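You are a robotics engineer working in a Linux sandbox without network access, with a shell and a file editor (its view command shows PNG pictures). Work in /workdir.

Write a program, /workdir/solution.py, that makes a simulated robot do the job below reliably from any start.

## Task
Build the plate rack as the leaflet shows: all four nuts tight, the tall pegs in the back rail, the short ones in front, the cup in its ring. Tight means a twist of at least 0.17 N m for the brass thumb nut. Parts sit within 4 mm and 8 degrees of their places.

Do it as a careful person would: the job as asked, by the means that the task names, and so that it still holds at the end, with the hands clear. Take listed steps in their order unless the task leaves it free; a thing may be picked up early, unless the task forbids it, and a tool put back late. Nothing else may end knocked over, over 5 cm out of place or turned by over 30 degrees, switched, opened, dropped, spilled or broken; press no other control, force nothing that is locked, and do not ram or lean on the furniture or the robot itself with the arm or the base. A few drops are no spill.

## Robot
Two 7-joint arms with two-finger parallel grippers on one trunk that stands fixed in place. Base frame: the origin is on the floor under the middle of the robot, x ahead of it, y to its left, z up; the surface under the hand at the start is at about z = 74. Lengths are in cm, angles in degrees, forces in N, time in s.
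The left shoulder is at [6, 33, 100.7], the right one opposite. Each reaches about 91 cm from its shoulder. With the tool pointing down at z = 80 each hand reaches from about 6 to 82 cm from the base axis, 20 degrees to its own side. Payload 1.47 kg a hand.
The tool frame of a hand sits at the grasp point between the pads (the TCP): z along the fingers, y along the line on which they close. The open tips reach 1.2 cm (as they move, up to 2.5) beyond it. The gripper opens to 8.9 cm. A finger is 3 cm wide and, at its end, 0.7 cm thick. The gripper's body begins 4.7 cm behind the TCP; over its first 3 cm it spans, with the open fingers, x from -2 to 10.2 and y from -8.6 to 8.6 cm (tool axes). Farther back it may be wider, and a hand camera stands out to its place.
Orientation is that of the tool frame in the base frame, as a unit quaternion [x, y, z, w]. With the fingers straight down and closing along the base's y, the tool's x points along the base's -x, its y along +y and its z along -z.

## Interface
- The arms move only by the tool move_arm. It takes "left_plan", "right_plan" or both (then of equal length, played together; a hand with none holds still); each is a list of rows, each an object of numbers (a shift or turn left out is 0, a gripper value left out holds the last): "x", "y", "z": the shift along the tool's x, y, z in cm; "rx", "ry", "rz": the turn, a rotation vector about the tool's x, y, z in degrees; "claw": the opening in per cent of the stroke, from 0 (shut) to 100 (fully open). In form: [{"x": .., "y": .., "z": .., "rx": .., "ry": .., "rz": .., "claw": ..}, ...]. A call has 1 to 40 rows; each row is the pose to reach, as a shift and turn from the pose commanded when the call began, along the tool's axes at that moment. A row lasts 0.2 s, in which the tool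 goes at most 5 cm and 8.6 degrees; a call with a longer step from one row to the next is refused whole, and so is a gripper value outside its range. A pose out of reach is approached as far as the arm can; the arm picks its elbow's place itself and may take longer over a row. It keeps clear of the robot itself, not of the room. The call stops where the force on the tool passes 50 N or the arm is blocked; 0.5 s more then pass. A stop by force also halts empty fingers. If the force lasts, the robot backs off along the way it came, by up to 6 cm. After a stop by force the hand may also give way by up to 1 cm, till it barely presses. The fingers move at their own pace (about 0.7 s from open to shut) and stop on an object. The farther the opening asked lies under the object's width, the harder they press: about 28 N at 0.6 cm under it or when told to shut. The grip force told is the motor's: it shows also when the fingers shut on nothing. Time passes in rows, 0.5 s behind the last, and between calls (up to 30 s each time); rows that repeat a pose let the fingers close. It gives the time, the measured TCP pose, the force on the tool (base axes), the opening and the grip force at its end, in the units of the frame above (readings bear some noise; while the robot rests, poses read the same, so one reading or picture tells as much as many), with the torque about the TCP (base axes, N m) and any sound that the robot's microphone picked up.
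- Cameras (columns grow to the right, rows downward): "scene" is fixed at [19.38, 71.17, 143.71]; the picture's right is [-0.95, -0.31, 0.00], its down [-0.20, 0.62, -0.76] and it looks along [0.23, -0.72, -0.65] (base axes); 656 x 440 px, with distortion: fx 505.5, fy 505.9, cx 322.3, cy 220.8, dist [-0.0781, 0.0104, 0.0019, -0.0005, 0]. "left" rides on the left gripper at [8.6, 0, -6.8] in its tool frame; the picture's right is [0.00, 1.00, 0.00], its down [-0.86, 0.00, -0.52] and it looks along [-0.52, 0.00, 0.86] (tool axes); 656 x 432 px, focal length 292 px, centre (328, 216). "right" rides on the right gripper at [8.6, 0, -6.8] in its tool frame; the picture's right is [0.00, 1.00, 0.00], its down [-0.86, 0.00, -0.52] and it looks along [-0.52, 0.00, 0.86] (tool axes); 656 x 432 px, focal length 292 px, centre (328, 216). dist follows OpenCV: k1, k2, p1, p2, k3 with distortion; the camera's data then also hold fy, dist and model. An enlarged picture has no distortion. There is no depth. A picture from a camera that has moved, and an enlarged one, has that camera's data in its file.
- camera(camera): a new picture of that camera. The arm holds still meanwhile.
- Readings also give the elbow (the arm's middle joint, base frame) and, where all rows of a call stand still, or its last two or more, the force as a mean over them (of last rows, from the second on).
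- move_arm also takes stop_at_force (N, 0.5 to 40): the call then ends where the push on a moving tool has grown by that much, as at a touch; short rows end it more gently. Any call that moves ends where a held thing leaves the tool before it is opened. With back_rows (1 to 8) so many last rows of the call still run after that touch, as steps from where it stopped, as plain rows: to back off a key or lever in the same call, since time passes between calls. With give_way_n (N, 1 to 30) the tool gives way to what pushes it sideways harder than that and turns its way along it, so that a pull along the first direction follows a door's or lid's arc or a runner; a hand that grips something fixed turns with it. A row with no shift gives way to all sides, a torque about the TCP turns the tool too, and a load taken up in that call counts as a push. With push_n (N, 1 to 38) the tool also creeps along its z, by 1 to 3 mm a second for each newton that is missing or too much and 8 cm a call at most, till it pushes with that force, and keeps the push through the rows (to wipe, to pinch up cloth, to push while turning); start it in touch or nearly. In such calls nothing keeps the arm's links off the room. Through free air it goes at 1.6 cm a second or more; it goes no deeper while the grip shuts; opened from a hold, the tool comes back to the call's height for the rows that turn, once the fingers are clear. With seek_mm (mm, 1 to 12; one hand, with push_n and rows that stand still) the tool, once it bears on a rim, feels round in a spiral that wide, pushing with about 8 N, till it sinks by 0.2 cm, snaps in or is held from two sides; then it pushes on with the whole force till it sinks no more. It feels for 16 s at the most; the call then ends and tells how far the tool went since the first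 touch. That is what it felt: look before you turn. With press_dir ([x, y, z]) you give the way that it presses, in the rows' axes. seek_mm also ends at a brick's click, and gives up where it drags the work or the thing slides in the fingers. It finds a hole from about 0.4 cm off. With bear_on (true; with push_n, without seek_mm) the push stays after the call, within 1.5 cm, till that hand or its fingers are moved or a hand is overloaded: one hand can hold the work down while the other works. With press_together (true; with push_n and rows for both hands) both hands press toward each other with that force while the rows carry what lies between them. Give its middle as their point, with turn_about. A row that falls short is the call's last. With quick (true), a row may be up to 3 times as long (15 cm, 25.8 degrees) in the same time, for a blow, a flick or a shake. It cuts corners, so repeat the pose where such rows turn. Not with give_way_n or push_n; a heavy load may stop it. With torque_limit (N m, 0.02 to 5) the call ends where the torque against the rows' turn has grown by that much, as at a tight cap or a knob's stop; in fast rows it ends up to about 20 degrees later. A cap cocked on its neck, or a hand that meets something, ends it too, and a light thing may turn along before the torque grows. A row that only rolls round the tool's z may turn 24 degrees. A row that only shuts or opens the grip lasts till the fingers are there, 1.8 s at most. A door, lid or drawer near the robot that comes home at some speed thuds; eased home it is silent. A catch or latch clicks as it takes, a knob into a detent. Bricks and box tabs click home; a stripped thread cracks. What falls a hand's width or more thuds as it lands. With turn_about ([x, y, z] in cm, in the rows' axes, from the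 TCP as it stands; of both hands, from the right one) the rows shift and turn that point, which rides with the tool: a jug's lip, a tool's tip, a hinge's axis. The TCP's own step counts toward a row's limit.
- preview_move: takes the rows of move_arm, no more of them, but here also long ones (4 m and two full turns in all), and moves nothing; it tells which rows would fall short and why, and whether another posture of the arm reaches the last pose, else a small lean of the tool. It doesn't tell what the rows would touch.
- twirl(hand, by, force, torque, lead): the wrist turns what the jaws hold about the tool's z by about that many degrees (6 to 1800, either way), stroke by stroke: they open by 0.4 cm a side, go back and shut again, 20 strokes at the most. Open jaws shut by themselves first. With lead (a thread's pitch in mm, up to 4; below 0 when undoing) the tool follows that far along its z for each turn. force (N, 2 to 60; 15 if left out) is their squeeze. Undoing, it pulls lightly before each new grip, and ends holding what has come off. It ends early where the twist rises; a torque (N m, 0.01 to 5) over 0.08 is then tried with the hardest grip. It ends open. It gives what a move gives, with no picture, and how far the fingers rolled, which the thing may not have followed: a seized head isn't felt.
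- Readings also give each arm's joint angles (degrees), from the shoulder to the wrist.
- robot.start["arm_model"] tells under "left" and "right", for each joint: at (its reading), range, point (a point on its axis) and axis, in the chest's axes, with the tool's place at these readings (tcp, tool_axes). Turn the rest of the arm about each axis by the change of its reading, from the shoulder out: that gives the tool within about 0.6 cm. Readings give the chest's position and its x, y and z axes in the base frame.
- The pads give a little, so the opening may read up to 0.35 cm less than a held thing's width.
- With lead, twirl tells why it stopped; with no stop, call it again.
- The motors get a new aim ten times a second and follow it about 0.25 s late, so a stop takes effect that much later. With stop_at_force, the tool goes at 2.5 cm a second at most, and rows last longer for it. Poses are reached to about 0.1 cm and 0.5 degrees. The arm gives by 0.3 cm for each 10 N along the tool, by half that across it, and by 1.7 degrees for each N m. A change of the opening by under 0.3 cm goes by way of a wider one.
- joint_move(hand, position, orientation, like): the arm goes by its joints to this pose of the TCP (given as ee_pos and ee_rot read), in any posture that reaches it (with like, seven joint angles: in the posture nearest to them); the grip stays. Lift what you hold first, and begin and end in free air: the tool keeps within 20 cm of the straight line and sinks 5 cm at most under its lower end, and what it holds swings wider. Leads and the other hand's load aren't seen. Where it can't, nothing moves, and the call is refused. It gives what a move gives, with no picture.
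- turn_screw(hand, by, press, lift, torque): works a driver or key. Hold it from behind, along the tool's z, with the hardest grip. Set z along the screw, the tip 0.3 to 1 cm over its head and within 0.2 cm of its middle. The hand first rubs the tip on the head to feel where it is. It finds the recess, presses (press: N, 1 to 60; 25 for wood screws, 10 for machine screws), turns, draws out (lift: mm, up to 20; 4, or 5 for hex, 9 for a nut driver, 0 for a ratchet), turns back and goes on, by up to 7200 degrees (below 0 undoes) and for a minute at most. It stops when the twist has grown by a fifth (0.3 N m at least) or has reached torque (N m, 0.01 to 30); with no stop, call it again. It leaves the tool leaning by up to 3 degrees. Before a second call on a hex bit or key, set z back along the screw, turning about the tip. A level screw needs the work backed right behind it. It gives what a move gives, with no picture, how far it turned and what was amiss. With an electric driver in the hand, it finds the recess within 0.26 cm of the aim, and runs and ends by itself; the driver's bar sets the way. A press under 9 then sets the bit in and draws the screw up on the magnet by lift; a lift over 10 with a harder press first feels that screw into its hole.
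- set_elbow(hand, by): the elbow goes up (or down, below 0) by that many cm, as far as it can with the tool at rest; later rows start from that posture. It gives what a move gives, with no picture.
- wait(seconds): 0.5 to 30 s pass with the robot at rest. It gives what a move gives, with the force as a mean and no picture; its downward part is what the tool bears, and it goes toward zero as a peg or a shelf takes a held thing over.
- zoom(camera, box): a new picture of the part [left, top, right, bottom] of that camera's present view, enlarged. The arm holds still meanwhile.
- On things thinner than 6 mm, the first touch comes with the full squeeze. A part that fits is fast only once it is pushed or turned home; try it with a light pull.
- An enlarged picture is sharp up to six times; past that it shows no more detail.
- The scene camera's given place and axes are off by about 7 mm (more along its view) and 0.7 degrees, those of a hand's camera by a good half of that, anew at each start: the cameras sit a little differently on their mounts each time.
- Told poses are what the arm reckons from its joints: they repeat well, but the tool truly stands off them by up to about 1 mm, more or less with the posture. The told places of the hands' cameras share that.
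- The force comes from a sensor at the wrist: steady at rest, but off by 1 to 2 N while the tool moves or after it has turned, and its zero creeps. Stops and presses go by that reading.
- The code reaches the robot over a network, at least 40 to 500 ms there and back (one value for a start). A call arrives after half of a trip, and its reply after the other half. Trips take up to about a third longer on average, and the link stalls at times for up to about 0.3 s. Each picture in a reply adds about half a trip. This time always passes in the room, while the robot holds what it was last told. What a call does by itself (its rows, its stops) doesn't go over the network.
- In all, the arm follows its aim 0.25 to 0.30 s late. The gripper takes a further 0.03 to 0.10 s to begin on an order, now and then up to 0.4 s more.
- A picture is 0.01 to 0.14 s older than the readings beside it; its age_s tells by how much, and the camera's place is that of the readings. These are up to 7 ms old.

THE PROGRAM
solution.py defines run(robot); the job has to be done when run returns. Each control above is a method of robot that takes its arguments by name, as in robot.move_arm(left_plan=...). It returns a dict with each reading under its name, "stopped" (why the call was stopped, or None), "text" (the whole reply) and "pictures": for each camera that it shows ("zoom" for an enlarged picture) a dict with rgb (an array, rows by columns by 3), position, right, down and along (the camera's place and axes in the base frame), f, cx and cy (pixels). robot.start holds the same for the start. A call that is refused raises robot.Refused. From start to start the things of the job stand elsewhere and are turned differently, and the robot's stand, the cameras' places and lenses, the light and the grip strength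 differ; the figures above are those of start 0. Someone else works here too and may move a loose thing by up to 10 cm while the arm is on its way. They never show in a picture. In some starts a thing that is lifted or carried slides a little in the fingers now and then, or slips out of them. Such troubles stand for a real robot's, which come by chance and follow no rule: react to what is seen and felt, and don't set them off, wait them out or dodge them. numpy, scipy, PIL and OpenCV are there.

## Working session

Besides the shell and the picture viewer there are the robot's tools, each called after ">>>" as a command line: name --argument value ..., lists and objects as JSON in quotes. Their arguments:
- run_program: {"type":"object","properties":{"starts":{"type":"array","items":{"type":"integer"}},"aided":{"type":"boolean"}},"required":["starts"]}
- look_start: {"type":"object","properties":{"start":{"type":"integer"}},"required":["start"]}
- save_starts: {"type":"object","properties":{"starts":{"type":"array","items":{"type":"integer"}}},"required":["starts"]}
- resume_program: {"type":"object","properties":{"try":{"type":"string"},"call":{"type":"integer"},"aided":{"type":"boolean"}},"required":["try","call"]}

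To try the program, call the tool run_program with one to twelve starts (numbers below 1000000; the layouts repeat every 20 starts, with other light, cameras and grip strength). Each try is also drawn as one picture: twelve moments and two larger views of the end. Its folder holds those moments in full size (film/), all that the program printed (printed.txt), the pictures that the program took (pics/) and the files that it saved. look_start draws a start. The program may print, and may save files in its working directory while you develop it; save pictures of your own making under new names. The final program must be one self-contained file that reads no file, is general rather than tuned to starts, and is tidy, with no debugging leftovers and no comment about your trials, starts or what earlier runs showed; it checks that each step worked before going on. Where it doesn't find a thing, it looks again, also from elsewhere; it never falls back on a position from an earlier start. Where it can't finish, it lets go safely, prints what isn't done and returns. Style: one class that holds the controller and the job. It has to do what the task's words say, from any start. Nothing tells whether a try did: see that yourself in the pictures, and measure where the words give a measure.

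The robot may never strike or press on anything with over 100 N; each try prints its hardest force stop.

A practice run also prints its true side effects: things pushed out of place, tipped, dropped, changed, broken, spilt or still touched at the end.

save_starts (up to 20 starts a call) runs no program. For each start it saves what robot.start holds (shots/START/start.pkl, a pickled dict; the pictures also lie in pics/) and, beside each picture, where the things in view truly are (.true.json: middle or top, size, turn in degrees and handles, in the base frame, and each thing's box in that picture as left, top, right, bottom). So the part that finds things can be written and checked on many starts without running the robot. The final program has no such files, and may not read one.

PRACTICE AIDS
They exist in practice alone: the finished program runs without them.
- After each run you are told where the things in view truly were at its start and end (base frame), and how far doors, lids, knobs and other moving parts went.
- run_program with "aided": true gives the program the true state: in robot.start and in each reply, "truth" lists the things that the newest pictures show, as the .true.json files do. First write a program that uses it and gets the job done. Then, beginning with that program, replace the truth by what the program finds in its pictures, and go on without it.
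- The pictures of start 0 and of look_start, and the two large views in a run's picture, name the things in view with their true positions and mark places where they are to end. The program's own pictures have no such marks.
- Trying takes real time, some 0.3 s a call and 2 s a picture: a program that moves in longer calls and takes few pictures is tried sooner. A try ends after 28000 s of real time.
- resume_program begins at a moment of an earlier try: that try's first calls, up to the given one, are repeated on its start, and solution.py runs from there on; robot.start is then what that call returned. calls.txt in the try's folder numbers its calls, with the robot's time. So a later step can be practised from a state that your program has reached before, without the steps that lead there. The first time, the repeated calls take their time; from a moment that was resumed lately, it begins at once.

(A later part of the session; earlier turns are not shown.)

```bash
cd /workdir && wc -l src/*.py && cat src/control.py | head -520
```

```text
   102 src/collect.py
  1130 src/control.py
    67 src/dev.py
   537 src/vision.py
  1836 total


# The arm and the hand.
STROKE, WRIST = 8.9, (0, 0, -24.7)
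NOMINAL_MOUNT = pose((8.65, 0, -6.76), (0, -31.13, 0)) @ pose(turn=(0, 0, 90))
NEAREST_WRIST, FARTHEST_WRIST, TRUNK_FRONT = 15.5, 63.3, 22
LEAST_TILT, MOST_TILT = -32, 64
# Round the board: how far its parts lie to either side, where loads pass before it, and where to look for things.
KIT_HALF_WIDTH, FRONT_LANE = 47, -15
SEARCH_PATTERN = (-13, 0), (0, 0), (-13, 25), (4, 27), (-13, -22), (3, -27), (-13, -38)
# How high over its seat a part first meets its studs, its hole or its ring.
ENTRY = {'bearer': 4.3, 'rail': 3.1, 'nut': 1.1, 'tall peg': PEG_HOLE_DEPTH, 'short peg': PEG_HOLE_DEPTH, 'cup': .6}
PLAY = {'bearer': .9, 'rail': .9, 'nut': .9, 'tall peg': .9, 'short peg': .9, 'cup': 1.4}
NUT_PITCH, NUT_GRIP_HEIGHT = .1, 2.85
# Twists in N m: the one that shows that a nut has come down, and those tried in turn to tighten it.
SNUG_TWIST, TIGHT_TWISTS = .14, (.27, .23, .2)


@cache
def hand_boxes(opening):
    """Boxes (low corner, high corner) that hold the fingers, the gripper and its camera, in tool axes."""
    tip, half = finger_reach(opening), opening / 2
    knuckle = max(5.5, half + 4.15)
    boxes = [((-2, -knuckle, -11), (2, knuckle, -4.7)), ((-4.6, -5.2, -30), (4.6, 5.2, -7.7)),
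             ((6.5, -2.1, -10.5), (10.5, 2.1, -5.3)), ((3, -1.5, -15), (8, 1.5, -8))]
    for side, (thick, z0, z1) in product((-1, 1), ((.8, tip - 1.8, tip), (1.3, tip - 3.8, tip - 1.8),
                                                   (2.4, tip - 5, tip - 3.8), (max(3.3, 4.4 - half), -5, tip - 5))):
        y0, y1 = sorted((side * half, side * (half + thick)))
        boxes.append(((-1.5, y0, z0), (1.5, y1, z1)))
    return np.array(boxes)


@cache
def hand_corners(opening):
    return np.vstack([corners(*box.T) for box in hand_boxes(opening)])


def clearance(stance, opening, obstacles):
    """How far the hand stays off the nearest of these points."""
    boxes, local = hand_boxes(opening), apply(inv(tool_pose(stance)), obstacles)
    local = local[(abs(local - (3, 0, -13)) < (9.5, 10, 18)).all(axis=1), None]
    outside = np.maximum(boxes[:, 0] - local, local - boxes[:, 1])
    return (norm(np.maximum(outside, 0), axis=2) + np.minimum(outside.max(axis=2), 0)).min(initial=9)


def grips(kind, frame):
    """The ways to hold a part: the pose that it is taken to have, the hand's tilt, and a shift along the part."""
    length, _, height = SIZE[kind]
    plain, steep = range(0, 49, 8), range(LEAST_TILT, MOST_TILT + 1, 8)
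    if kind in BARS:
        return product([frame], plain, (0, -2, 2, -4.5, 1.5 - length / 2))
    if upright(frame):
        return product([frame], plain, (0, -.7, .7) if kind == 'nut' else (0,))
    if kind in PEGS:
        return product([frame, turned(kind, frame, (0, 180, 0))], steep, (0, 1 - height / 3))
    if frame[2, 2] < -.97:
        return [(frame, -8, .6)]
    by_the_edge = (-1.1, 1.1) if kind == 'nut' and abs(frame[2, 2]) < .2 else ()
    return [*product([frame], steep, (0,)), *product([frame], (0,), by_the_edge)]


def grip_stance(kind, frame, yaw, tilt, shift):
    """The stance in which the fingers hold a part, shifted along it by so much from the usual spot."""
    _, width, height = SIZE[kind]
    sin, cos = np.sin(np.radians(tilt)), np.cos(np.radians(tilt))
    if kind in BARS or abs(frame[2, 2]) > .97:
        along = pose(turn=(0, 0, yaw))[:3, 0]
        if kind in BARS:
            along = frame[:3, 0] * np.sign(frame[:3, 0] @ along)
        above = max(height - 1, (.18 if kind == 'nut' else .35) + 2.5 * cos + 1.5 * abs(sin)) - height / 2
        return np.r_[middle_of(kind, frame) + shift * along + (0, 0, above), yaw, tilt]
    spot, bite = apply(frame, (0, 0, max(height - 2, .9) + shift)), 1.6 if kind == 'cup' else .45
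    room = min(width / 2, spot[2] - apply(frame, hull(kind))[:, 2].min()) - .12
    aside = np.clip((1.5 * abs(sin) + bite * cos - room) / max(abs(sin), .1), 0, 1.4) * np.sign(sin)
    return np.r_[apply(tool_pose((*spot, yaw, tilt)), (aside, 0, bite - finger_reach(width))), yaw, tilt]


def grip_on(kind, frame, stance):
    """The part's pose in tool axes once the fingers have shut on it in this stance."""
    x, _, z = (pose(turn=(0, 0, -stance[3])) @ frame)[:3, 0 if kind in BARS else 2]
    pitch = wrap(heading((x, -z)), 180) if kind in BARS else heading((z, x))
    middle = apply(inv(tool_pose(stance)), middle_of(kind, frame)) * (1, 0, 1)
    return pose(middle) @ inv(tool_pose((0, 0, 0, 0, stance[4] + pitch))) @ pose((0, 0, -SIZE[kind][2] / 2))


def placing_tilt(grip, target):
    """The tilt at which the held part stands or lies, like target."""
    tilt = heading((-grip[2, 2], grip[0, 2]))
    return tilt if upright(target) else wrap(tilt + 90, 180)


def placing_stance(kind, grip, target, yaw):
    """The stance that sets a part on target, as nearly as the hand can tilt."""
    stance = np.r_[0, 0, 0, yaw, np.clip(placing_tilt(grip, target), -MOST_TILT, MOST_TILT + 4)]
    if kind in BARS:
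        stance[3] += wrap(heading(target[:, 0]) - heading((tool_pose(stance) @ grip)[:, 0]), 180)
    stance[:3] = target[:3, 3] - (tool_pose(stance) @ grip)[:3, 3]
    load = np.vstack([apply(grip, hull(kind)), hand_corners(SIZE[kind][1])])
    return raised(stance, max(0, TABLE - apply(tool_pose(stance), load)[:, 2].min()))


def steps(start, end, stride=4., turn=7.5):
    """Stances from just after start to end, one for each row."""
    way = np.subtract(end, start)
    count = int(max(norm(way[:3]) / stride, norm(way[3:]) / turn)) + 1
    return list(np.linspace(start, end, count + 1)[1:])


def path(stances):
    """Closely spaced stances that lead from just after the first of these through the others."""
    return [step for a, b in pairwise(stances) if norm(b - a) > .01 for step in steps(a, b, 3.1, 7.4)]


def raised(stance, by):
    return stance + np.array([0, 0, by, 0, 0])


def rack_plan():
    """The parts in the leaflet's order, each with its seat in the board's frame."""
    peg_floor = SIZE['frame'][2] - PEG_HOLE_DEPTH
    plan = [('bearer', pose((x, 0, BOARD_TOP), (0, 0, 90))) for x in (STUD_X, -STUD_X)]
    plan += [('rail', pose(seat)) for seat in RAIL_SEATS]
    plan += [('nut', pose(seat)) for seat in NUT_SEATS]
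    plan += [(kind, pose((x, y, peg_floor))) for kind, y in zip(PEGS, (STUD_Y, -STUD_Y)) for x in PEG_HOLES]
    plan += [('cup', pose((RING_X, 0, BOARD_TOP)))]
    return [Record(kind=kind, local=local, done=False) for kind, local in plan]


class RackBuilder:
    """Finds the kit's parts with the hand cameras and fits them one by one.

    A step that goes wrong raises LookupError and is tried anew; RuntimeError ends the job.
    """

    def __init__(self, robot):
        self.robot = robot
        self.reading = dict(robot.start)
        self.shoulders = {hand: np.add(robot.start['chest position'], model['point'][0])
                          for hand, model in robot.start['arm_model'].items() if hand in ('left', 'right')}
        self.mounts, self.gains = {}, {}
        self.hand = 'right'
        self.aim = self.stance = None
        self.take_bearings()
        self.board = self.workplace = self.extent = self.leaflet = self.stand = None
        self.loose = {kind: [] for kind in ENTRY}
        self.filled_slots = {kind: list(STAND_SLOTS) for kind in PEGS}
        self.seats = rack_plan()
        self.held = self.mislaid = None
        self.misses = 0
        self.failed_stances = {hand: [] for hand in self.shoulders}

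    # Readings and moves

    def call(self, control, **arguments):
        reply = getattr(self.robot, control)(**arguments)
        self.reading.update(reply)
        return reply

    def read(self, name):
        return self.reading[f'{self.hand}_{name}']

    def tool(self):
        return pose(self.read('ee_pos'), Rotation.from_quat(self.read('ee_rot')).as_rotvec(degrees=True))

    def bearing(self, place, hand=None):
        return heading(place[:3] - self.shoulders[hand or self.hand])

    def wrist_roll(self):
        """The last joint's angle, counted the same way round as the yaw."""
        return self.read('joint angles')[6] * (1 if self.hand == 'left' else -1)

    def take_bearings(self):
        """Takes the measured pose as the commanded one."""
        self.aim = tool = self.tool()
        rough_yaw = self.bearing(tool[:, 3]) + self.wrist_roll()
        yaw = rough_yaw + wrap(heading((-tool[1, 1], tool[0, 1])) - rough_yaw)
        self.stance = np.r_[tool[:3, 3], yaw, heading((-tool[2, 2], tool[2, 0]))]

    def play(self, stances, opening=None, **options):
        """Moves through stances, one a row, and keeps track of the commanded pose; tells why it stopped."""
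        while stances:
            count = 1
            while count < min(40, len(stances)) and abs(stances[count][3] - self.stance[3]) < 172:
                count += 1
            rows = []
            for stance in stances[:count]:
                aim = self.aim.copy() if np.allclose(stance[3:], self.stance[3:]) else tool_pose(stance)
                aim[:3, 3] = stance[:3]
                rows.append(dict(zip(('x', 'y', 'z', 'rx', 'ry', 'rz'), place_and_turn(inv(self.aim) @ aim).tolist())))
            if opening is not None:
                rows[0]['claw'] = min(100., 100 * float(opening) / STROKE)
            stopped = self.call('move_arm', **{f'{self.hand}_plan': rows}, **options)['stopped']
            if stopped and "row's line" in stopped and np.allclose(stances[count - 1][3:], self.stance[3:]):
                way = stances[count - 1][:3] - self.stance[:3]
                self.stance[:3] += way * (way @ (self.tool()[:3, 3] - self.stance[:3])) / (way @ way + 1e-9)
                self.aim[:3, 3] = self.stance[:3]
            elif stopped:
                self.take_bearings()
            if stopped:
                return stopped
            self.aim, self.stance, stances = aim, stances[count - 1].copy(), stances[count:]
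        return None

    def glide(self, stances):
        """Moves through free air and makes sure that the hand got there with what it holds."""
        stopped = self.play(stances + stances[-1:] * 2)
        self.check_hold()
        if stopped:
            raise LookupError(f'the arm was held up on its way ({stopped})')
        return self.settle()

    def settle(self):
        """With the hand free, draws the reckoned command toward the measured pose; tells whether they were near."""
        error = place_and_turn(inv(self.aim) @ self.tool())
        if norm(error[:3]) > .25 or norm(error[3:]) > .9:
            self.take_bearings()
        else:
            self.aim = self.aim @ pose(.4 * error[:3], .2 * error[3:])
            self.stance[:3] = self.aim[:3, 3]
        return norm(error[:3]) < 1 and norm(error[3:]) < 3

    def lower(self, by, force=6, stride=.25, gentle=0.):
        """Goes straight down, the first stretch of it gently, until something pushes back."""
        middle, end = raised(self.stance, -gentle), raised(self.stance, -by)
        return self.play(steps(self.stance, middle, .08) + steps(middle, end, stride) + [end], stop_at_force=force)

    def set_opening(self, opening):
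        self.play([self.stance] * 2, opening)

    def check_hold(self):
        if self.held and self.read('opening') < SIZE[self.held.kind][1] - .55:
            kind, self.held, self.mislaid = self.held.kind, None, self.stance[:2].copy()
            raise LookupError(f'the {kind} slipped out of the fingers')

    def part_pose(self):
        return self.tool() @ self.held.grip

    # What stands where, and how to get round it

    def things(self):
        """(kind, pose) of all that is known to stand on the table, the board aside."""
        found = [(kind, frame) for kind, frames in self.loose.items() for frame in frames]
        if self.board is not None:
            found += [(seat.kind, self.board @ seat.local) for seat in self.seats if seat.done]
            found += [('stud', self.board @ pose((x, y, 0))) for x in (-STUD_X, STUD_X) for y in (-STUD_Y, STUD_Y)]
        if self.stand is not None:
            found += [('stand', self.stand)]
            found += [(kind, self.slot_pose(kind, slot)) for kind in PEGS for slot in self.filled_slots[kind]]
        return found

    def slot_pose(self, kind, slot):
        return self.stand @ pose((slot, STAND_ROWS[kind], STAND_FLOOR))

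    def others(self, kind=None, frame=None):
        return [(other, at) for other, at in self.things() if other != kind or norm(at[:2, 3] - frame[:2, 3]) > 1]

    def obstacles(self, kind=None, frame=None):
        """Points on all known things but the given one."""
        things = self.others(kind, frame) + [('board', self.board)] * (self.board is not None)
        return np.vstack([apply(at, hull(other)) for other, at in things] or [np.zeros((1, 3))])

    def room_behind(self, stance, opening, passing=False):
        """How far the hand stays off the leaflet and the wall, which is no nearer than the leaflet's stand is deep.

        For a hand that is passing by, the room beside and over the leaflet does not count.
        """
        points = apply(tool_pose(stance), hand_corners(opening))
        if self.held:
            points = np.vstack([points, apply(tool_pose(stance) @ self.held.grip, hull(self.held.kind))])
        if self.leaflet is None:
            return (self.board[0, 3] + 14 if self.board is not None else 55) - points[:, 0].max()
        width, depth, height = SIZE['leaflet']
        x, y, z = apply(inv(self.leaflet), points).T
        room = LEAFLET_LEAN * z - y
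        if not passing:
            beside = np.minimum(abs(x) - width / 2 - .5, KIT_HALF_WIDTH - abs(x))
            room += 2 * (np.maximum(beside, 0) + np.maximum(z - height - .5, 0))
        return min(room.min(), self.leaflet[0, 3] + depth - points[:, 0].max())

    def drawn_back(self, stance, opening, passing=False):
        """The stance, shifted toward the robot as far as the leaflet and the wall demand."""
        return stance - (max(0, (2.5 if passing else 1) - self.room_behind(stance, opening, passing)), 0, 0, 0, 0)

    def stretch(self, stance, hand=None):
        """The distance from the shoulder to the wrist."""
        tool = tool_pose(stance)
        way = apply(tool, WRIST) - self.shoulders[hand or self.hand]
        along = way @ tool[:3, 2]
        return np.hypot(along, norm(way - along * tool[:3, 2]) - 7.6)

    def failures(self, stance, hand=None):
        """How often the hand has failed to get to about this stance."""
        return sum(norm((stance - other) / (6, 6, 12, 25, 12)) < 1 for other in self.failed_stances[hand or self.hand])

    def strain(self, stance, opening, obstacles, hand=None):
        """What speaks against a stance: reach, wrist roll and nearness to other things."""
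        stretch, roll = self.stretch(stance, hand), abs(stance[3] - self.bearing(stance, hand))
        tool, gap = tool_pose(stance), clearance(stance, opening, obstacles)
        behind, under = self.room_behind(stance, opening), apply(tool, hand_corners(opening)[:32])[:, 2].min() - TABLE
        trunk = min(stance[0], apply(tool, WRIST)[0]) - TRUNK_FRONT
        excess = np.maximum([stretch - 53, stretch - 61.5, 24 - stretch, 17 - stretch, roll - 90, roll - 135,
                             1.5 - gap, .3 - gap, 2.5 - behind, .8 - behind, 2.2 - under, -trunk], 0)
        bearable = (6, .2, 5, .5, 25, 3, .8, .08, 1.2, .08, .25, .7)
        return np.sum((excess / bearable) ** 2) + 15 * self.failures(stance, hand)

    def unwound(self, stance, hand=None):
        """The same stance, with the yaw that the wrist can roll to."""
        bearing = self.bearing(stance, hand)
        return np.r_[stance[:3], bearing + wrap(stance[3] - bearing), stance[4]]

    def within_reach(self, stance):
        """The stance, shifted on its level as far as the arm's length demands."""
        stance = stance.copy()
        outward = stance[:2] - self.shoulders[self.hand][:2]
        for _ in range(3):
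            stretch = self.stretch(stance)
            stance[:2] += outward / norm(outward) * (np.clip(stretch, NEAREST_WRIST, FARTHEST_WRIST) - stretch)
        return stance

    def clear_heights(self, stances, opening):
        """For each stance, the TCP's height at which the hand and its load pass over everything near."""
        obstacles, heights = self.obstacles(), []
        load = hand_corners(opening)
        if self.held:
            load = np.vstack([load, apply(self.held.grip, hull(self.held.kind))[::5]])
        tree = cKDTree(obstacles[:, :2])
        for stance in stances:
            points = apply(tool_pose(stance), load)
            tops = [obstacles[near, 2].max(initial=TABLE + (BOARD_TOP if self.held else 6))
                    for near in tree.query_ball_point(points[:, :2], 3.7)]
            heights.append((tops - points[:, 2]).max() + 1.8 + stance[2])
        return np.array(heights)

    def route(self, goal, opening):
        """A way up, back from the leaflet, across and down.

        A load is carried low: it climbs late, and may go round in front of the board.
        """
        start = self.stance.copy()
        if norm((goal - start)[[0, 1, 3, 4]]) < 1.5:
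            return [start, goal]
        first, last = (self.drawn_back(end, opening, True) for end in (start, goal))
        ways, choices = [[first, last]], []
        if self.held:
            backward = np.r_[self.board[:3, 1], 0, 0]
            lane = [end + backward * min(0, FRONT_LANE - apply(inv(self.board), end[:3])[1]) for end in (first, last)]
            ways.append([first, *lane, last])
        for way in ways:
            across = [self.drawn_back(stance, opening, True) for stance in path(way)]
            stances = np.array([start, *path([start, first]), *across, *path([last, goal])])
            heights = self.clear_heights(stances, opening)
            choices.append((heights.max() + 1.5 * len(way), stances, heights))
        _, stances, heights = min(choices, key=lambda choice: choice[0])
        if self.held:
            heights[[0, -1]] = np.maximum(heights[[0, -1]], (start[2], goal[2]))
            rows = np.arange(len(heights))
            stances[:, 2] = (heights - 1.5 * np.maximum(rows - rows[:, None] - 1, 0)).max(axis=1)
        else:
            stances[:, 2] = np.maximum(stances[:, 2], heights.max())
        return [start, *stances, goal]

    def travel(self, goal, opening=None, roughly=False):
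        """Goes to a stance, clear of all that is known.  The fingers narrow before it and widen after it."""
        width = round(self.read('opening'), 1)
        opening = width if opening is None else opening
        if self.room_behind(goal, opening) < min(.2, self.room_behind(self.stance, width) - .1):
            raise LookupError('there is no room for the hand before the leaflet')
        if opening < width - .3:
            self.set_opening(opening)
        for _ in range(2):
            stances = [self.stance]
            for a, b in pairwise(self.route(goal, min(opening, width))):
                for stance in steps(a, b, 3.5 if norm((b - a)[:2]) > 1 else 2.5):
                    stances += steps(stances[-1], self.within_reach(stance), 4.6, 8.)
            arrived = self.glide(stances[1:])
            if not arrived or abs(self.wrist_roll() - self.stance[3] + self.bearing(self.stance)) > 25:
                if self.stretch(self.stance) > 30:
                    self.call('set_elbow', hand=self.hand, by=25)
                    self.check_hold()
            if arrived:
                break
            self.take_bearings()
        else:
            self.failed_stances[self.hand].append(goal)
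            if not roughly:
                raise LookupError('the arm did not get to where it was sent')
        if opening > width + .3:
            self.set_opening(opening)

    def rise(self):
        self.travel(self.within_reach(raised(self.stance, max(0, 102 - self.stance[2]))), roughly=True)

    def park(self):
        side = np.sign(self.shoulders[self.hand][1])
        self.rise()
        self.travel(np.array([32, 60 * side, 106, 46 * side, 0]))

    def untwist(self):
        """Brings an arm that has wound itself up back to its plain posture."""
        _, _, upper_arm, _, forearm, _, _ = self.read('joint angles')
        if abs(upper_arm) > 60 or abs(forearm) > 110:
            self.rise()
            self.travel(np.r_[self.shoulders[self.hand][:2] + (34, 0), 106, 0, 0], roughly=True)
            with suppress(self.robot.Refused):
                self.call('joint_move', hand=self.hand, position=self.read('ee_pos'), orientation=self.read('ee_rot'),
                          like=[0, -25, 0, 125, 0, 80, 0])
            self.take_bearings()

    def use(self, hand):
        """Makes this the working hand; the other one goes out of its way."""
        if hand != self.hand:
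            self.park()
            self.hand = hand
            self.take_bearings()

    # Looking

    def look(self, points=None):
        """A view from the working hand, enlarged round the given points."""
        mount = self.mounts.get(self.hand, NOMINAL_MOUNT)
        whole = self.robot.start['pictures'][self.hand]
        size = np.array(whole['rgb'].shape[1::-1])
        half = size / 2
        if points is not None:
            pixels = np.clip(project(make_view(whole, self.tool(), mount, 0), points), 0, size)
            half = size / 2 * np.clip(((np.ptp(pixels, axis=0) + 24) / size).max(), 1 / 6, 1)
            middle = np.clip((pixels.min(axis=0) + pixels.max(axis=0)) / 2, half, size - half)
        if half[0] > .45 * size[0]:
            picture = self.robot.camera(camera=self.hand)['pictures'][self.hand]
        else:
            box = np.r_[middle - half, middle + half].round().astype(int).tolist()
            picture = self.robot.zoom(camera=self.hand, box=box)['pictures']['zoom']
        rgb = np.minimum(picture['rgb'] * self.gains.get(self.hand, 1), 255)
        return make_view({**picture, 'rgb': rgb}, self.tool(), mount, self.read('opening'))

    def balance_colours(self):
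        """Takes the working camera's colour cast from the bare board, which has to be in view."""
        self.gains[self.hand] = 1
        view = self.look()
        pixels = project(view, apply(self.board, hull('board')))
        gain = BOARD_COLOUR / np.median(colours(view.rgb, pixels[None])[0, shown(view, pixels)], axis=0)
        self.gains[self.hand] = gain / gain.min()

    def unhidden(self, view, kind, frame, top=None):
        """The view without what the held part and higher things hide of this part."""
        view = Record(**{**vars(view), 'clear': view.clear.copy()})
        things = self.others(kind, frame)
        if self.held and self.held.kind != kind:
            things.append((self.held.kind, view.tool @ self.held.grip))
        for other, at in things:
            if top_of(other, at) > (top or top_of(kind, frame)) + .3 and (kind, other) != ('board', 'stud'):
                cover(view, apply(at, hull(other) * (1 + .4 / np.array(SIZE[other])) - (0, 0, .2)))
        return view

    def view_from_above(self, place, distance, yaw=None, points=None):
        """Takes the camera to where it looks down on a place, with the given yaw if that comes easily."""
        obstacles, choices = self.obstacles(), []
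        for roll, tilt in product(range(-120, 121, 20), (0, 15, 30, 45)):
            stance = np.r_[0, 0, 0, self.bearing(place) + roll, tilt]
            stance[:3] = place[:3] - apply(tool_pose(stance) @ NOMINAL_MOUNT, (0, -.2 * distance, distance))
            wish = abs(stance[3] - self.stance[3]) / 150 if yaw is None else abs(wrap(stance[3] - yaw)) / 25
            choices.append((self.strain(stance, STROKE, obstacles) + wish + ((tilt - 20) / 30) ** 2, stance))
        stance = self.within_reach(self.drawn_back(min(choices, key=lambda choice: choice[0])[1], STROKE))
        stance[2] = max(stance[2], *self.clear_heights([stance], STROKE))
        self.travel(stance, None if self.held else STROKE, roughly=True)
        view = self.look(points)
        if self.leaflet is not None:
            width, _, height = SIZE['leaflet']
            sheet = [(x * width, LEAFLET_LEAN * z, z) for x in (-.5, .5) for z in (1.5, height)]
            cover(view, apply(self.leaflet, sheet))
        return view

    def is_new(self, kind, frame):
        """Whether a part lies within this kit's share of the table, and not where something is known to be."""
        middle = middle_of(kind, frame)
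        ahead, aside, _ = middle - self.workplace
        for other, at in self.things():
            alike = other == kind or {other, kind} == set(PEGS)
            outside = (abs((middle - middle_of(other, at)) @ at[:3, :3]) - np.divide(SIZE[other], 2)).max()
            if alike and norm((middle - middle_of(other, at))[:2]) < 1.1 or other != 'stud' and outside < .45:
                return False
        return abs(ahead) < 26 and abs(aside) < KIT_HALF_WIDTH + 8

    def take_stock(self, view, kinds):
        """Notes the parts that a view shows standing on the table; gives the new ones."""
        found = []
        for kind in kinds:
            new = [frame for frame in detect(view, kind) if self.is_new(kind, frame)]
            self.loose[kind] += new
            found += new
            if new: log('stock', kind, [place_and_turn(f)[[0, 1, 5]] for f in new])  #D
        return found

    def strays_in(self, kind, views, levels, count, hints=()):
        """Fits of unknown parts that lie any way up on or near the given levels, the best first."""
        @cache
        def views_down_to(height):
            return [self.unhidden(view, kind, pose(), height) for view in clearer]

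        def refined(guess):
            first, *more = views_down_to(round(middle_of(kind, guess)[2] + .2))
            reaches = (1.5, 1.5, 1) * (kind == 'cup') + (.7, .35, .15)
            return fit(first, kind, guess, stray_freedom(kind), reaches, outline, more)

        def merit(result):
            return result.share * (1 + result.met / 600) + .15 * result.seen

        clearer = views if kind == 'rail' else [vivid(view) for view in views]
        rough = [guess for z in np.add(levels, TABLE)
                 for guess in stray_guesses(views_down_to(z + 1)[0], kind, z, count)]
        results = sorted(map(refined, [*rough, *hints]), key=merit, reverse=True)
        results += [refined(other) for result in results[:3] for other in look_alikes(kind, result.pose)]
        found, bare = [], views_down_to(TABLE)[0]
        for result in results:  # before known things more is asked, as their own edges may mislead
            pixels = project(bare, apply(result.pose, hull(kind)))
            result.share -= .12 * np.mean(shown(views[0], pixels) > shown(bare, pixels))
        for result in sorted(results, key=merit, reverse=True):
            apart = all(norm(middle_of(kind, result.pose - other.pose)[:2]) > 2.5 for other in found)
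            if (apart and convincing('stray', result, .45, True) and self.is_new(kind, result.pose)
                    and warm_coloured(views[0], kind, result.pose)):
```

View /workdir/pics/ends.png

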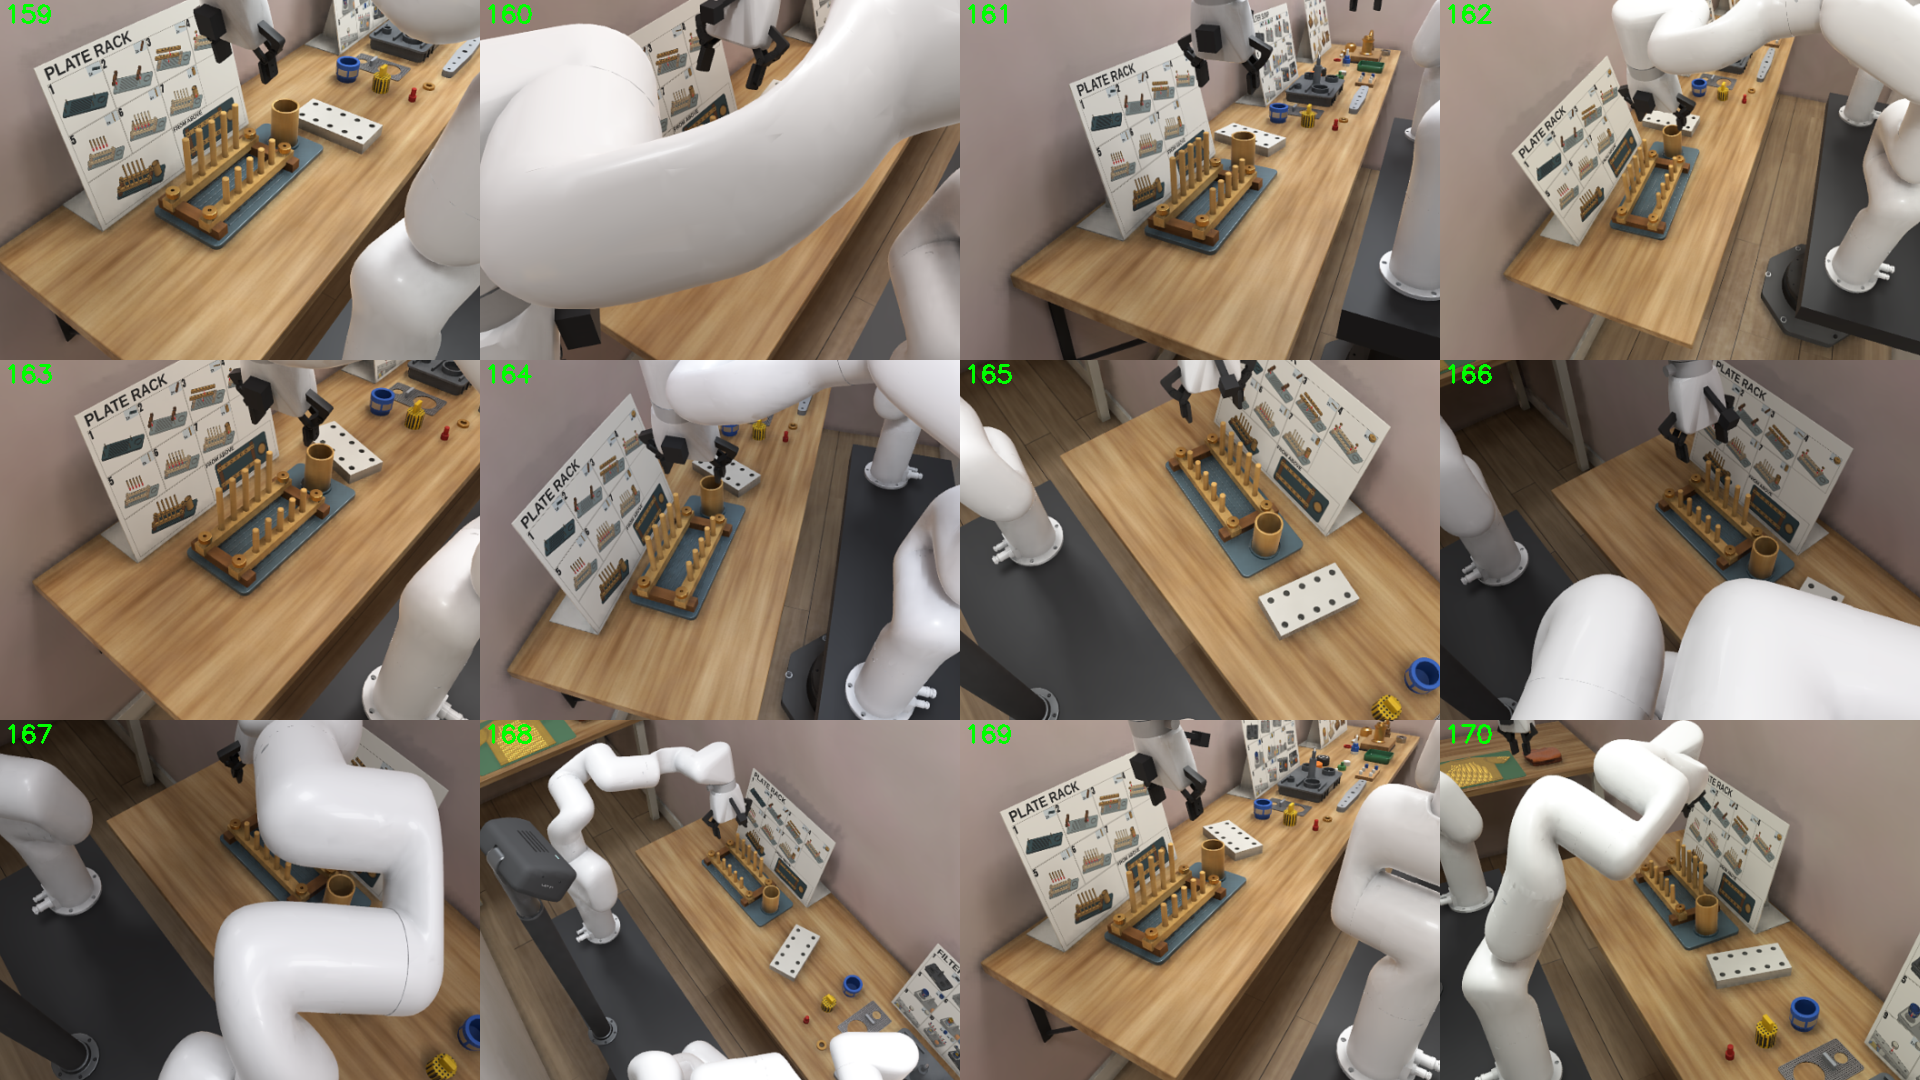

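```bash
cd /workdir && sed -n 520,860p src/control.py
```

```text
                    and warm_coloured(views[0], kind, result.pose)):
                found.append(result)
        log('strays', len(views), [(np.r_[middle_of(kind, r.pose), r.pose[2, 2], r.share, r.seen]) for r in found[:4]])  #D
        return found

    def take_strays(self, view, kind, checked):
        """Checks from two sides whatever in a view may be a stray part, and notes the first one that is."""
        for rough in self.strays_in(kind, [view], (0, 1.2, 2.8, 4.4), 8)[:3]:
            middle, distance = middle_of(kind, rough.pose), 19 + max(SIZE[kind]) / 3
            if sum(norm((middle - other)[:2]) < 2 for other in checked) > 1:
                continue
            checked.append(middle)
            points = np.vstack([apply(rough.pose, hull(kind)) + shift for shift in product((-2.5, 2.5), repeat=3)])
            along, across = pose(turn=(0, 0, long_heading(kind, rough.pose)))[:3, :2].T * distance
            aside, yaw = .3 * across, None
            if kind == 'cup':  # it has to show which end is open
                aside, yaw = .5 * along, wrap(heading(across), 180)
            views = [self.view_from_above(place, distance, yaw, points) for place in (middle - aside, middle + aside)]
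            for result in self.strays_in(kind, views, np.arange(0, 5.1, .625), 3, [rough.pose])[:1]:
                if convincing('stray', result, .45):
                    flat = kind == 'nut' and upright(result.pose) and result.pose[2, 3] < TABLE + .5
                    self.loose[kind].append(pose((*middle_of(kind, result.pose)[:2], TABLE)) if flat else result.pose)
                    return self.loose[kind]
        return []

    def search(self, name, finds, first=()):
        """Looks at the given places, then all over the table, until finds(view) gives something."""
        origin = np.array([48, 12, TABLE]) if self.workplace is None else self.workplace
        around = [origin + (x, y, 0) for x, y in SEARCH_PATTERN]
        around.sort(key=lambda place: norm(place - (first[0] if len(first) else origin)))
        for distance, turn in ((30 if self.mounts else 38, None), (25 if self.mounts else 38, -70)):
            for place in list(first) + around:
                found = finds(self.view_from_above(place, distance, turn and self.bearing(place) + turn))
                if len(found):
                    return found
        raise RuntimeError(f'no {name} is to be seen')

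    def find_board(self):
        known = [] if self.board is None else [apply(self.board, (BOARD_MIDDLE, 0, 0))]
        self.board = self.search('board', self.boards_in, known)[0]

    def stage(self):
        """What the board looks like by now."""
        missing = {seat.kind for seat in self.seats if not seat.done}
        return 'board' if 'rail' in missing else 'frame' if 'nut' in missing else 'rack'

    def boards_in(self, view):
        """Poses of the board in a view, reckoning with what has been fitted onto it."""
        before, stage, results = self.board, self.stage(), []
        for self.board in guesses(view, 'board', TABLE):
            freedom = upright_freedom('board', 0 if self.hand in self.mounts else 1)
            results.append(fit(self.unhidden(view, stage, self.board), stage, self.board, freedom))
        self.board = before
        results.sort(key=lambda result: -result.share)
        return [on_table(result.pose) for result in results if convincing(stage, result, .25) and (
            before is None or (result.pose[:, 0] @ before[:, 0] > .5 and norm(result.pose[:, 3] - before[:, 3]) < 14))]

    def find_leaflet(self):
        """Finds the leaflet by its foot, which runs close behind the board, and by both its sides."""
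        def behind_board(frame):
            x, y, _ = apply(inv(frame), self.workplace)
            return abs(x) < 18 and -20 < y < -SIZE['board'][1] / 2

        self.leaflet = None
        for aside, distance in ((2, 36), (2, 42), (12, 39), (-8, 39)):
            view = self.view_from_above(self.workplace + (7, aside, 3), distance, 0)
            found = detect(view, 'leaflet', 1, behind_board)
            if found:
                self.leaflet = found[0]
                return
        raise LookupError('the leaflet was not to be seen')

    def find_stand(self):
        """Finds the pegs' stand, and which of its rows holds the tall ones."""
        def stands_in(view):
            found = []
            for guess in guesses(view, 'stand', TABLE):
                stand = fit(view, 'stand', guess, upright_freedom('stand'))
                tops = [pose((slot, STAND_ROWS[kind], STAND_FLOOR + SIZE[kind][2]))
                        for kind in PEGS for slot in self.filled_slots[kind]]
                if convincing('stand', stand, .4, True):
                    pegs = [fit(view, 'peg top', stand.pose @ top, (.3, .3, 0, 0, 0, 0), (.4, .15)) for top in tops]
                    found.append((np.mean([peg.share for peg in pegs]), stand.pose))
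            return [frame for share, frame in sorted(found, key=lambda one: -one[0]) if share > .55]

        likely = apply(self.board, (BOARD_MIDDLE + 28, 0, 0)) if self.stand is None else self.stand[:3, 3]
        self.stand = self.search('peg stand', stands_in, [likely])[0]
        log('stand', place_and_turn(self.stand))  #D

    def calibrate(self, rails):
        """Finds how the working hand's camera truly sits, from the rails' holes seen from several sides."""
        middle = np.mean([rail[:3, 3] for rail in rails], axis=0) + (0, 0, SIZE['rail'][2])
        views, way = [], -1 if self.wrist_roll() > 0 else 1
        for roll, distance, aside in ((-90, 21, 0), (0, 30, 11), (0, 30, -11), (90, 21, 0)):
            yaw = self.bearing(middle) + way * roll
            views.append(self.view_from_above(apply(pose(middle, (0, 0, yaw)), (0, aside, 0)), distance, yaw))
        mount = NOMINAL_MOUNT
        for freedom in ((1, 1, 1, 0, 1, 3), (1, 1, 1, 0, 1, 3), (1, 1, 0, 0, 0, 3)):
            sightings = []
            for view, (number, rail) in product(views, enumerate(rails)):
                view.camera = view.tool @ mount
                free = self.unhidden(view, 'rail', rail)
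                result = max((fit(free, 'rail', rail @ pose((0, y, 0)), freedom, (1, .6, .3, .15, .1))
                              for y in (0, -1, 1)), key=lambda result: result.share)
                if convincing('rail', result, .25):
                    sightings.append((number, result.match))
            if sightings:
                mount, rails, scatter = refine_mount(mount, sightings, rails)
        if len({id(match.view) for _, match in sightings}) < len(views) or scatter > .08:
            raise LookupError('the rails were not seen well enough to check the camera by')
        log('mount', self.hand, place_and_turn(inv(NOMINAL_MOUNT) @ mount), scatter, len(sightings))  #D
        self.mounts[self.hand] = mount

    def survey(self):
        """Finds the board, the leaflet and the loose parts, and checks the left camera."""
        self.use('left')
        self.untwist()
        self.board = (self.boards_in(self.look()) or [None])[0]
        self.find_board()
        self.balance_colours()
        for calibrated in (False, True):
            middle = self.workplace = apply(self.board, (BOARD_MIDDLE, 0, 0))
            self.find_leaflet()
            view = self.view_from_above(middle + (-4, 4, 0), 39, 0)
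            self.board = (self.boards_in(view) or [self.board])[0]
            log('board', place_and_turn(self.board), 'leaflet', place_and_turn(self.leaflet))  #D
            if not calibrated:
                self.loose['cup'] = detect(view, 'cup', 1)
                self.calibrate(detect(view, 'rail', 1) or self.search('rail', lambda view: detect(view, 'rail', 1)))
        kinds = ('bearer', 'rail', 'nut', 'cup')
        self.loose = {kind: [] for kind in ENTRY}
        self.take_stock(view, kinds)
        self.find_stand()
        self.take_stock(self.view_from_above(middle + (-12, -27, 0), 33), kinds)
        self.take_stock(self.view_from_above(middle + (-6, 26, 0), 33, 75), kinds)
        if not self.loose['cup']:
            self.search('cup', lambda view: self.take_stock(view, ['cup']), [middle + (-16, 26, 0)])
        self.extent = np.percentile(self.obstacles()[:, :2], (0, 100), axis=0)
        self.extent[1, 0] = self.leaflet[0, 3]

    def track_board(self, view):
        """Brings the board's pose up to date; gives it as measured, or None if the view does not show it there."""
        stage = self.stage()
        board = fit(self.unhidden(view, stage, self.board), stage, self.board, upright_freedom(stage, .05))
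        log(stage, place_and_turn(inv(self.board) @ board.pose), board.share, board.seen)  #D
        if not convincing(stage, board, .1):
            return None
        self.board = on_table(board.pose)
        return board.pose

    def seat_in(self, view, seat):
        """The pose of a seat as measured in a view, or None."""
        board = self.track_board(view)
        if board is None or seat.kind not in PEGS:
            return None if board is None else board @ seat.local
        local = pose(RAIL_SEATS[PEGS.index(seat.kind)])
        view = self.unhidden(view, 'rail', self.board @ local)
        rail = fit(view, 'rail', board @ local, (.1, .1, 0, 0, 0, .3), (.15, .1))
        log('rail', place_and_turn(inv(board @ local) @ rail.pose), rail.share, rail.seen)  #D
        return rail.pose @ inv(local) @ seat.local

    def sight(self, kind, frame, freedom):
        """Where a close look shows a part that should be at this pose, or None; a standing peg is known by its top."""
        mark, offset = ('peg top', pose((0, 0, SIZE[kind][2]))) if kind in PEGS and upright(frame) else (kind, pose())
        points = apply(frame @ offset, hull(mark))
        view = self.look(np.vstack([points + (x, y, 0) for x, y in product((-1.6, 1.6), repeat=2)]))
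        view = self.unhidden(view if upright(frame) or kind == 'rail' else vivid(view), kind, frame)
        result = max((fit(view, mark, frame @ offset, freedom, reaches, edges if upright(frame) else outline)
                      for reaches in ((.4, .2, .1), (.12, .1, .1))), key=lambda result: result.share)
        log('sight', kind, place_and_turn(inv(frame @ offset) @ result.pose), result.share, result.seen)  #D
        return result.pose @ inv(offset) if convincing(mark if upright(frame) else 'stray', result, .2, True) else None

    def sits(self, seat):
        return self.sight(seat.kind, self.board @ seat.local, (.3, .3, .1, 0, 0, seat.kind in BARS)) is not None

    def review(self, seats):
        """Looks at fitted parts, from several sides if need be, and reopens the seats of those that are not there."""
        for shift in ((-4, -4, 5), (-2, 7, 5), (-2, -13, 5)):
            if self.track_board(self.view_from_above(self.board[:3, 3] + shift, 30)) is None:
                self.find_board()
            seats = [seat for seat in seats if not self.sits(seat)]
            if not seats:
                return
        for seat in seats:
            seat.done, self.mislaid = False, (self.board @ seat.local)[:2, 3]
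        raise LookupError(f'a {seats[0].kind} is not in its place')

    def measure_grip(self):
        """Finds how the held part sits between the fingers; tells whether it was seen well."""
        kind, grip = self.held.kind, self.held.grip
        leeway = np.vstack([apply(grip, hull(kind)) + shift for shift in ((1, 0, 1), (-.5, 0, -.3))] + [(-1, 0, -1)])
        view = self.look(apply(self.tool(), leeway))
        freedom = np.array([.3, .15, .1, .6 if kind in PEGS else 0, 1, .6 if kind in BARS else 0])
        best = fit(view, kind, view.tool @ grip, freedom, (.4, .2, .1, .06))
        if best.share < (.93 if kind in BARS else .85):
            slides = product((0, -.7, .7), (0, .7, 1.4), (0, -5, 5, -11, 11, -18, 18))
            starts = [pose((x, 0, z), (0, pitch, 0)) @ grip for x, z, pitch in slides]
            if kind in BARS:
                starts += [grip @ pose((x, 0, 0)) for x in np.linspace(-.45, .45, 30) * SIZE[kind][0]]
            for start in starts:
                trial = fit(view, kind, view.tool @ start, freedom * (3, 1, 8, 1, 5, 1), (.6, .4, .2, .1, .06))
                if trial.share > best.share + .05 and trial.met > best.met and trial.seen > .2:
                    best = trial
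        log('grip', kind, 'change', place_and_turn(inv(view.tool @ grip) @ best.pose), best.share, best.seen)  #D
        if convincing(kind, best, .2, True):
            self.held.grip = inv(view.tool) @ best.pose
        return convincing(kind, best, .2, True)

    # Picking

    def choose_grip(self, kind, frame, target):
        """The hand and the stances with which a part is best taken from frame to target."""
        opening, lying = SIZE[kind][1] + PLAY[kind], kind not in BARS and not upright(frame)
        obstacles, choices = self.obstacles(kind, frame), []
        place_turns = (0, 180) if kind in BARS else range(0, 360, 15) if upright(target) else (90, 270)
        pick_turns = range(0, 360, 15) if kind not in BARS and abs(frame[2, 2]) > .97 else (0, 180)
        for hand, (at, tilt, shift) in product(['left'] if kind in BARS else self.shoulders, grips(kind, frame)):
            picks = [self.unwound(grip_stance(kind, at, long_heading(kind, at) + turn, tilt, shift), hand)
                     for turn in pick_turns]
            strains = [self.strain(pick, opening, obstacles, hand) for pick in picks]
            for number in np.argsort(strains)[:1 + lying]:
                pick, grip = picks[number], grip_on(kind, at, picks[number])
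                for turn in place_turns:
                    place = self.unwound(placing_stance(kind, grip, target, heading(target[:, 0]) + turn), hand)
                    lean = abs(placing_tilt(grip, target) - place[4])
                    if lean > (1 if upright(target) else 20):
                        break
                    if (tool_pose(place) @ grip)[:, 2] @ target[:, 2] < 0:
                        continue
                    cost = strains[number] + 1.5 * self.strain(place, opening, obstacles, hand)
                    cost += (tilt ** 2 + place[4] ** 2) / 650 + abs(shift) * (3 if kind == 'nut' else .5)
                    cost += abs(place[3] - pick[3]) / 200 + abs(wrap(turn, 180)) / 60
                    cost += (hand != self.hand) + (hand not in self.mounts)
                    choices.append(Record(cost=cost, hand=hand, frame=at, pick=pick, place=place, shift=shift))
        return min(choices, key=lambda choice: choice.cost, default=Record(cost=np.inf))

    def at_hand(self, kind):
        return self.loose[kind] + [self.slot_pose(kind, slot) for slot in self.filled_slots.get(kind, ())]

    def strike_off(self, kind, frame):
        """Forgets a loose part; unless it turns up in the fingers, it will be sought from here."""
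        self.loose[kind] = [other for other in self.loose[kind] if norm(middle_of(kind, other - frame)) > 1]
        if kind in PEGS:
            self.filled_slots[kind] = [slot for slot in self.filled_slots[kind]
                                       if norm(middle_of(kind, self.slot_pose(kind, slot) - frame)) > 1]
        self.mislaid = middle_of(kind, frame)[:2]

    def next_part(self, kind):
        """The pose of the part to take next: first any that lies on the board, last any that fell over."""
        def finds(view):
            self.track_board(view)
            plain = self.mislaid is None and kind not in PEGS and self.take_stock(view, [kind])
            return plain or self.take_strays(view, kind, checked)

        def rank(frame):
            x, y, _ = apply(inv(self.board), middle_of(kind, frame))
            return (abs(x - BOARD_MIDDLE) > 18 or abs(y) > 8, not upright(frame),
                    norm(frame[:2, 3] - self.shoulders['left'][:2]))

        wanted = 1 if self.mislaid is None else sum(seat.kind == kind and not seat.done for seat in self.seats)
        if len(self.at_hand(kind)) < wanted:
            checked = []
            with suppress(RuntimeError):
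                self.search(kind, finds, [] if self.mislaid is None else [np.r_[self.mislaid, TABLE]])
        self.mislaid = None
        if not self.at_hand(kind):
            raise RuntimeError(f'no {kind} is to be seen')
        return min(self.at_hand(kind), key=rank)

    def look_closely(self, kind, frame):
        """The pose of a part that is about to be picked, seen from right above it."""
        in_stand = any(np.allclose(frame, self.slot_pose(kind, slot)) for slot in self.filled_slots.get(kind, ()))
        if in_stand:
            view = self.look(apply(self.stand, hull('stand') * 1.1))
            stand = fit(self.unhidden(view, 'stand', self.stand), 'stand', self.stand, upright_freedom('stand'))
            if not convincing('stand', stand, .08):
                self.find_stand()
                raise LookupError('the peg stand was not where it had been seen')
            frame, self.stand = stand.pose @ inv(self.stand) @ frame, stand.pose
        seen = self.sight(kind, frame, upright_freedom(kind) if upright(frame) else stray_freedom(kind, .25))
        self.strike_off(kind, frame)
        if seen is None:
            raise LookupError(f'the {kind} was not where it had been seen')
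        return frame if in_stand else seen

    def pick(self, kind, plan):
        """Takes up a part with a chosen grip."""
        if plan.cost > 400:
            raise RuntimeError(f'the hands cannot get at the {kind}')
        log('plan', kind, plan.hand, plan.cost, plan.pick, plan.place, plan.shift)  #D
        self.use(plan.hand)
        self.untwist()
        if self.hand not in self.mounts:
            self.calibrate([self.board @ seat.local for seat in self.seats if seat.kind == 'rail'])
        width, opening = SIZE[kind][1], SIZE[kind][1] + PLAY[kind]
        hemmed_in = clearance(plan.pick, opening, self.obstacles(kind, plan.frame)) < .3
        if self.misses >= (1 if hemmed_in else 3) and np.ptp(apply(plan.frame, hull(kind))[:, 2]) < 3:
            self.misses = 0
            self.draw_clear(kind, plan.frame)
            raise LookupError(f'the {kind} had to be drawn clear first')
        self.travel(raised(plan.pick, 6.5), opening)
        self.failed_stances[self.hand].append(plan.pick)  # until the part is held
        seen = self.look_closely(kind, plan.frame)
        lying = kind in BARS or abs(seen[2, 2]) < .9
        turn = wrap(long_heading(kind, seen) - long_heading(kind, plan.frame)) if lying else 0
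        stance = grip_stance(kind, seen, plan.pick[3] + turn, plan.pick[4], plan.shift)
        overlap = top_of(kind, seen) - apply(tool_pose(stance), hand_corners(opening))[:, 2].min()
        depth = 6 if hemmed_in else min(6, overlap + .5)
        self.glide(steps(self.stance, raised(stance, depth), 1.5))
        if not self.lower(depth, 7, .4) or self.stance[2] < stance[2] + .4:
            self.set_opening(0)
            if -.55 < self.read('opening') - width < .45:
                grip = grip_on(kind, seen, np.r_[self.tool()[:3, 3], stance[3:]])
                self.held, self.mislaid, self.misses = Record(kind=kind, grip=grip, place_yaw=plan.place[3]), None, 0
                self.failed_stances[self.hand].pop()
                return
            self.set_opening(opening)
        self.misses += 1
        if self.filled_slots.get(kind):
            self.find_stand()
        raise LookupError(f'the fingers did not get hold of the {kind}')

    # Setting right what fell over

    def free_spot(self, kind, frame):
        """A pose on the bare table, not far from the part, with room all round."""
        def cost(spot):
            points = apply(spot, hull(kind))[:, :2]
            to_edge = min((points - low).min(), (high - points).min())
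            return norm((spot - frame)[:2, 3]) / 15 - min(8, tree.query(points)[0].min(), 1.5 * to_edge + 1)

        tree, (low, high) = cKDTree(self.obstacles(kind, frame)[:, :2]), self.extent
        places = product(np.arange(low[0], self.workplace[0], 1.5), np.arange(low[1], high[1], 1.5), [TABLE])
        yaws = range(0, 180, 30) if kind in BARS else (90,)
        return min((pose(place, (0, 0, yaw)) for place, yaw in product(places, yaws)), key=cost)

    def put_down(self, spot):
        """Lowers the held part onto the table until it or a finger touches, and lets go; gives its pose."""
        self.travel(raised(self.unwound(placing_stance(self.held.kind, self.held.grip, spot, self.held.place_yaw)), 3))
        self.lower(5, 4, .14)
        self.check_hold()
```

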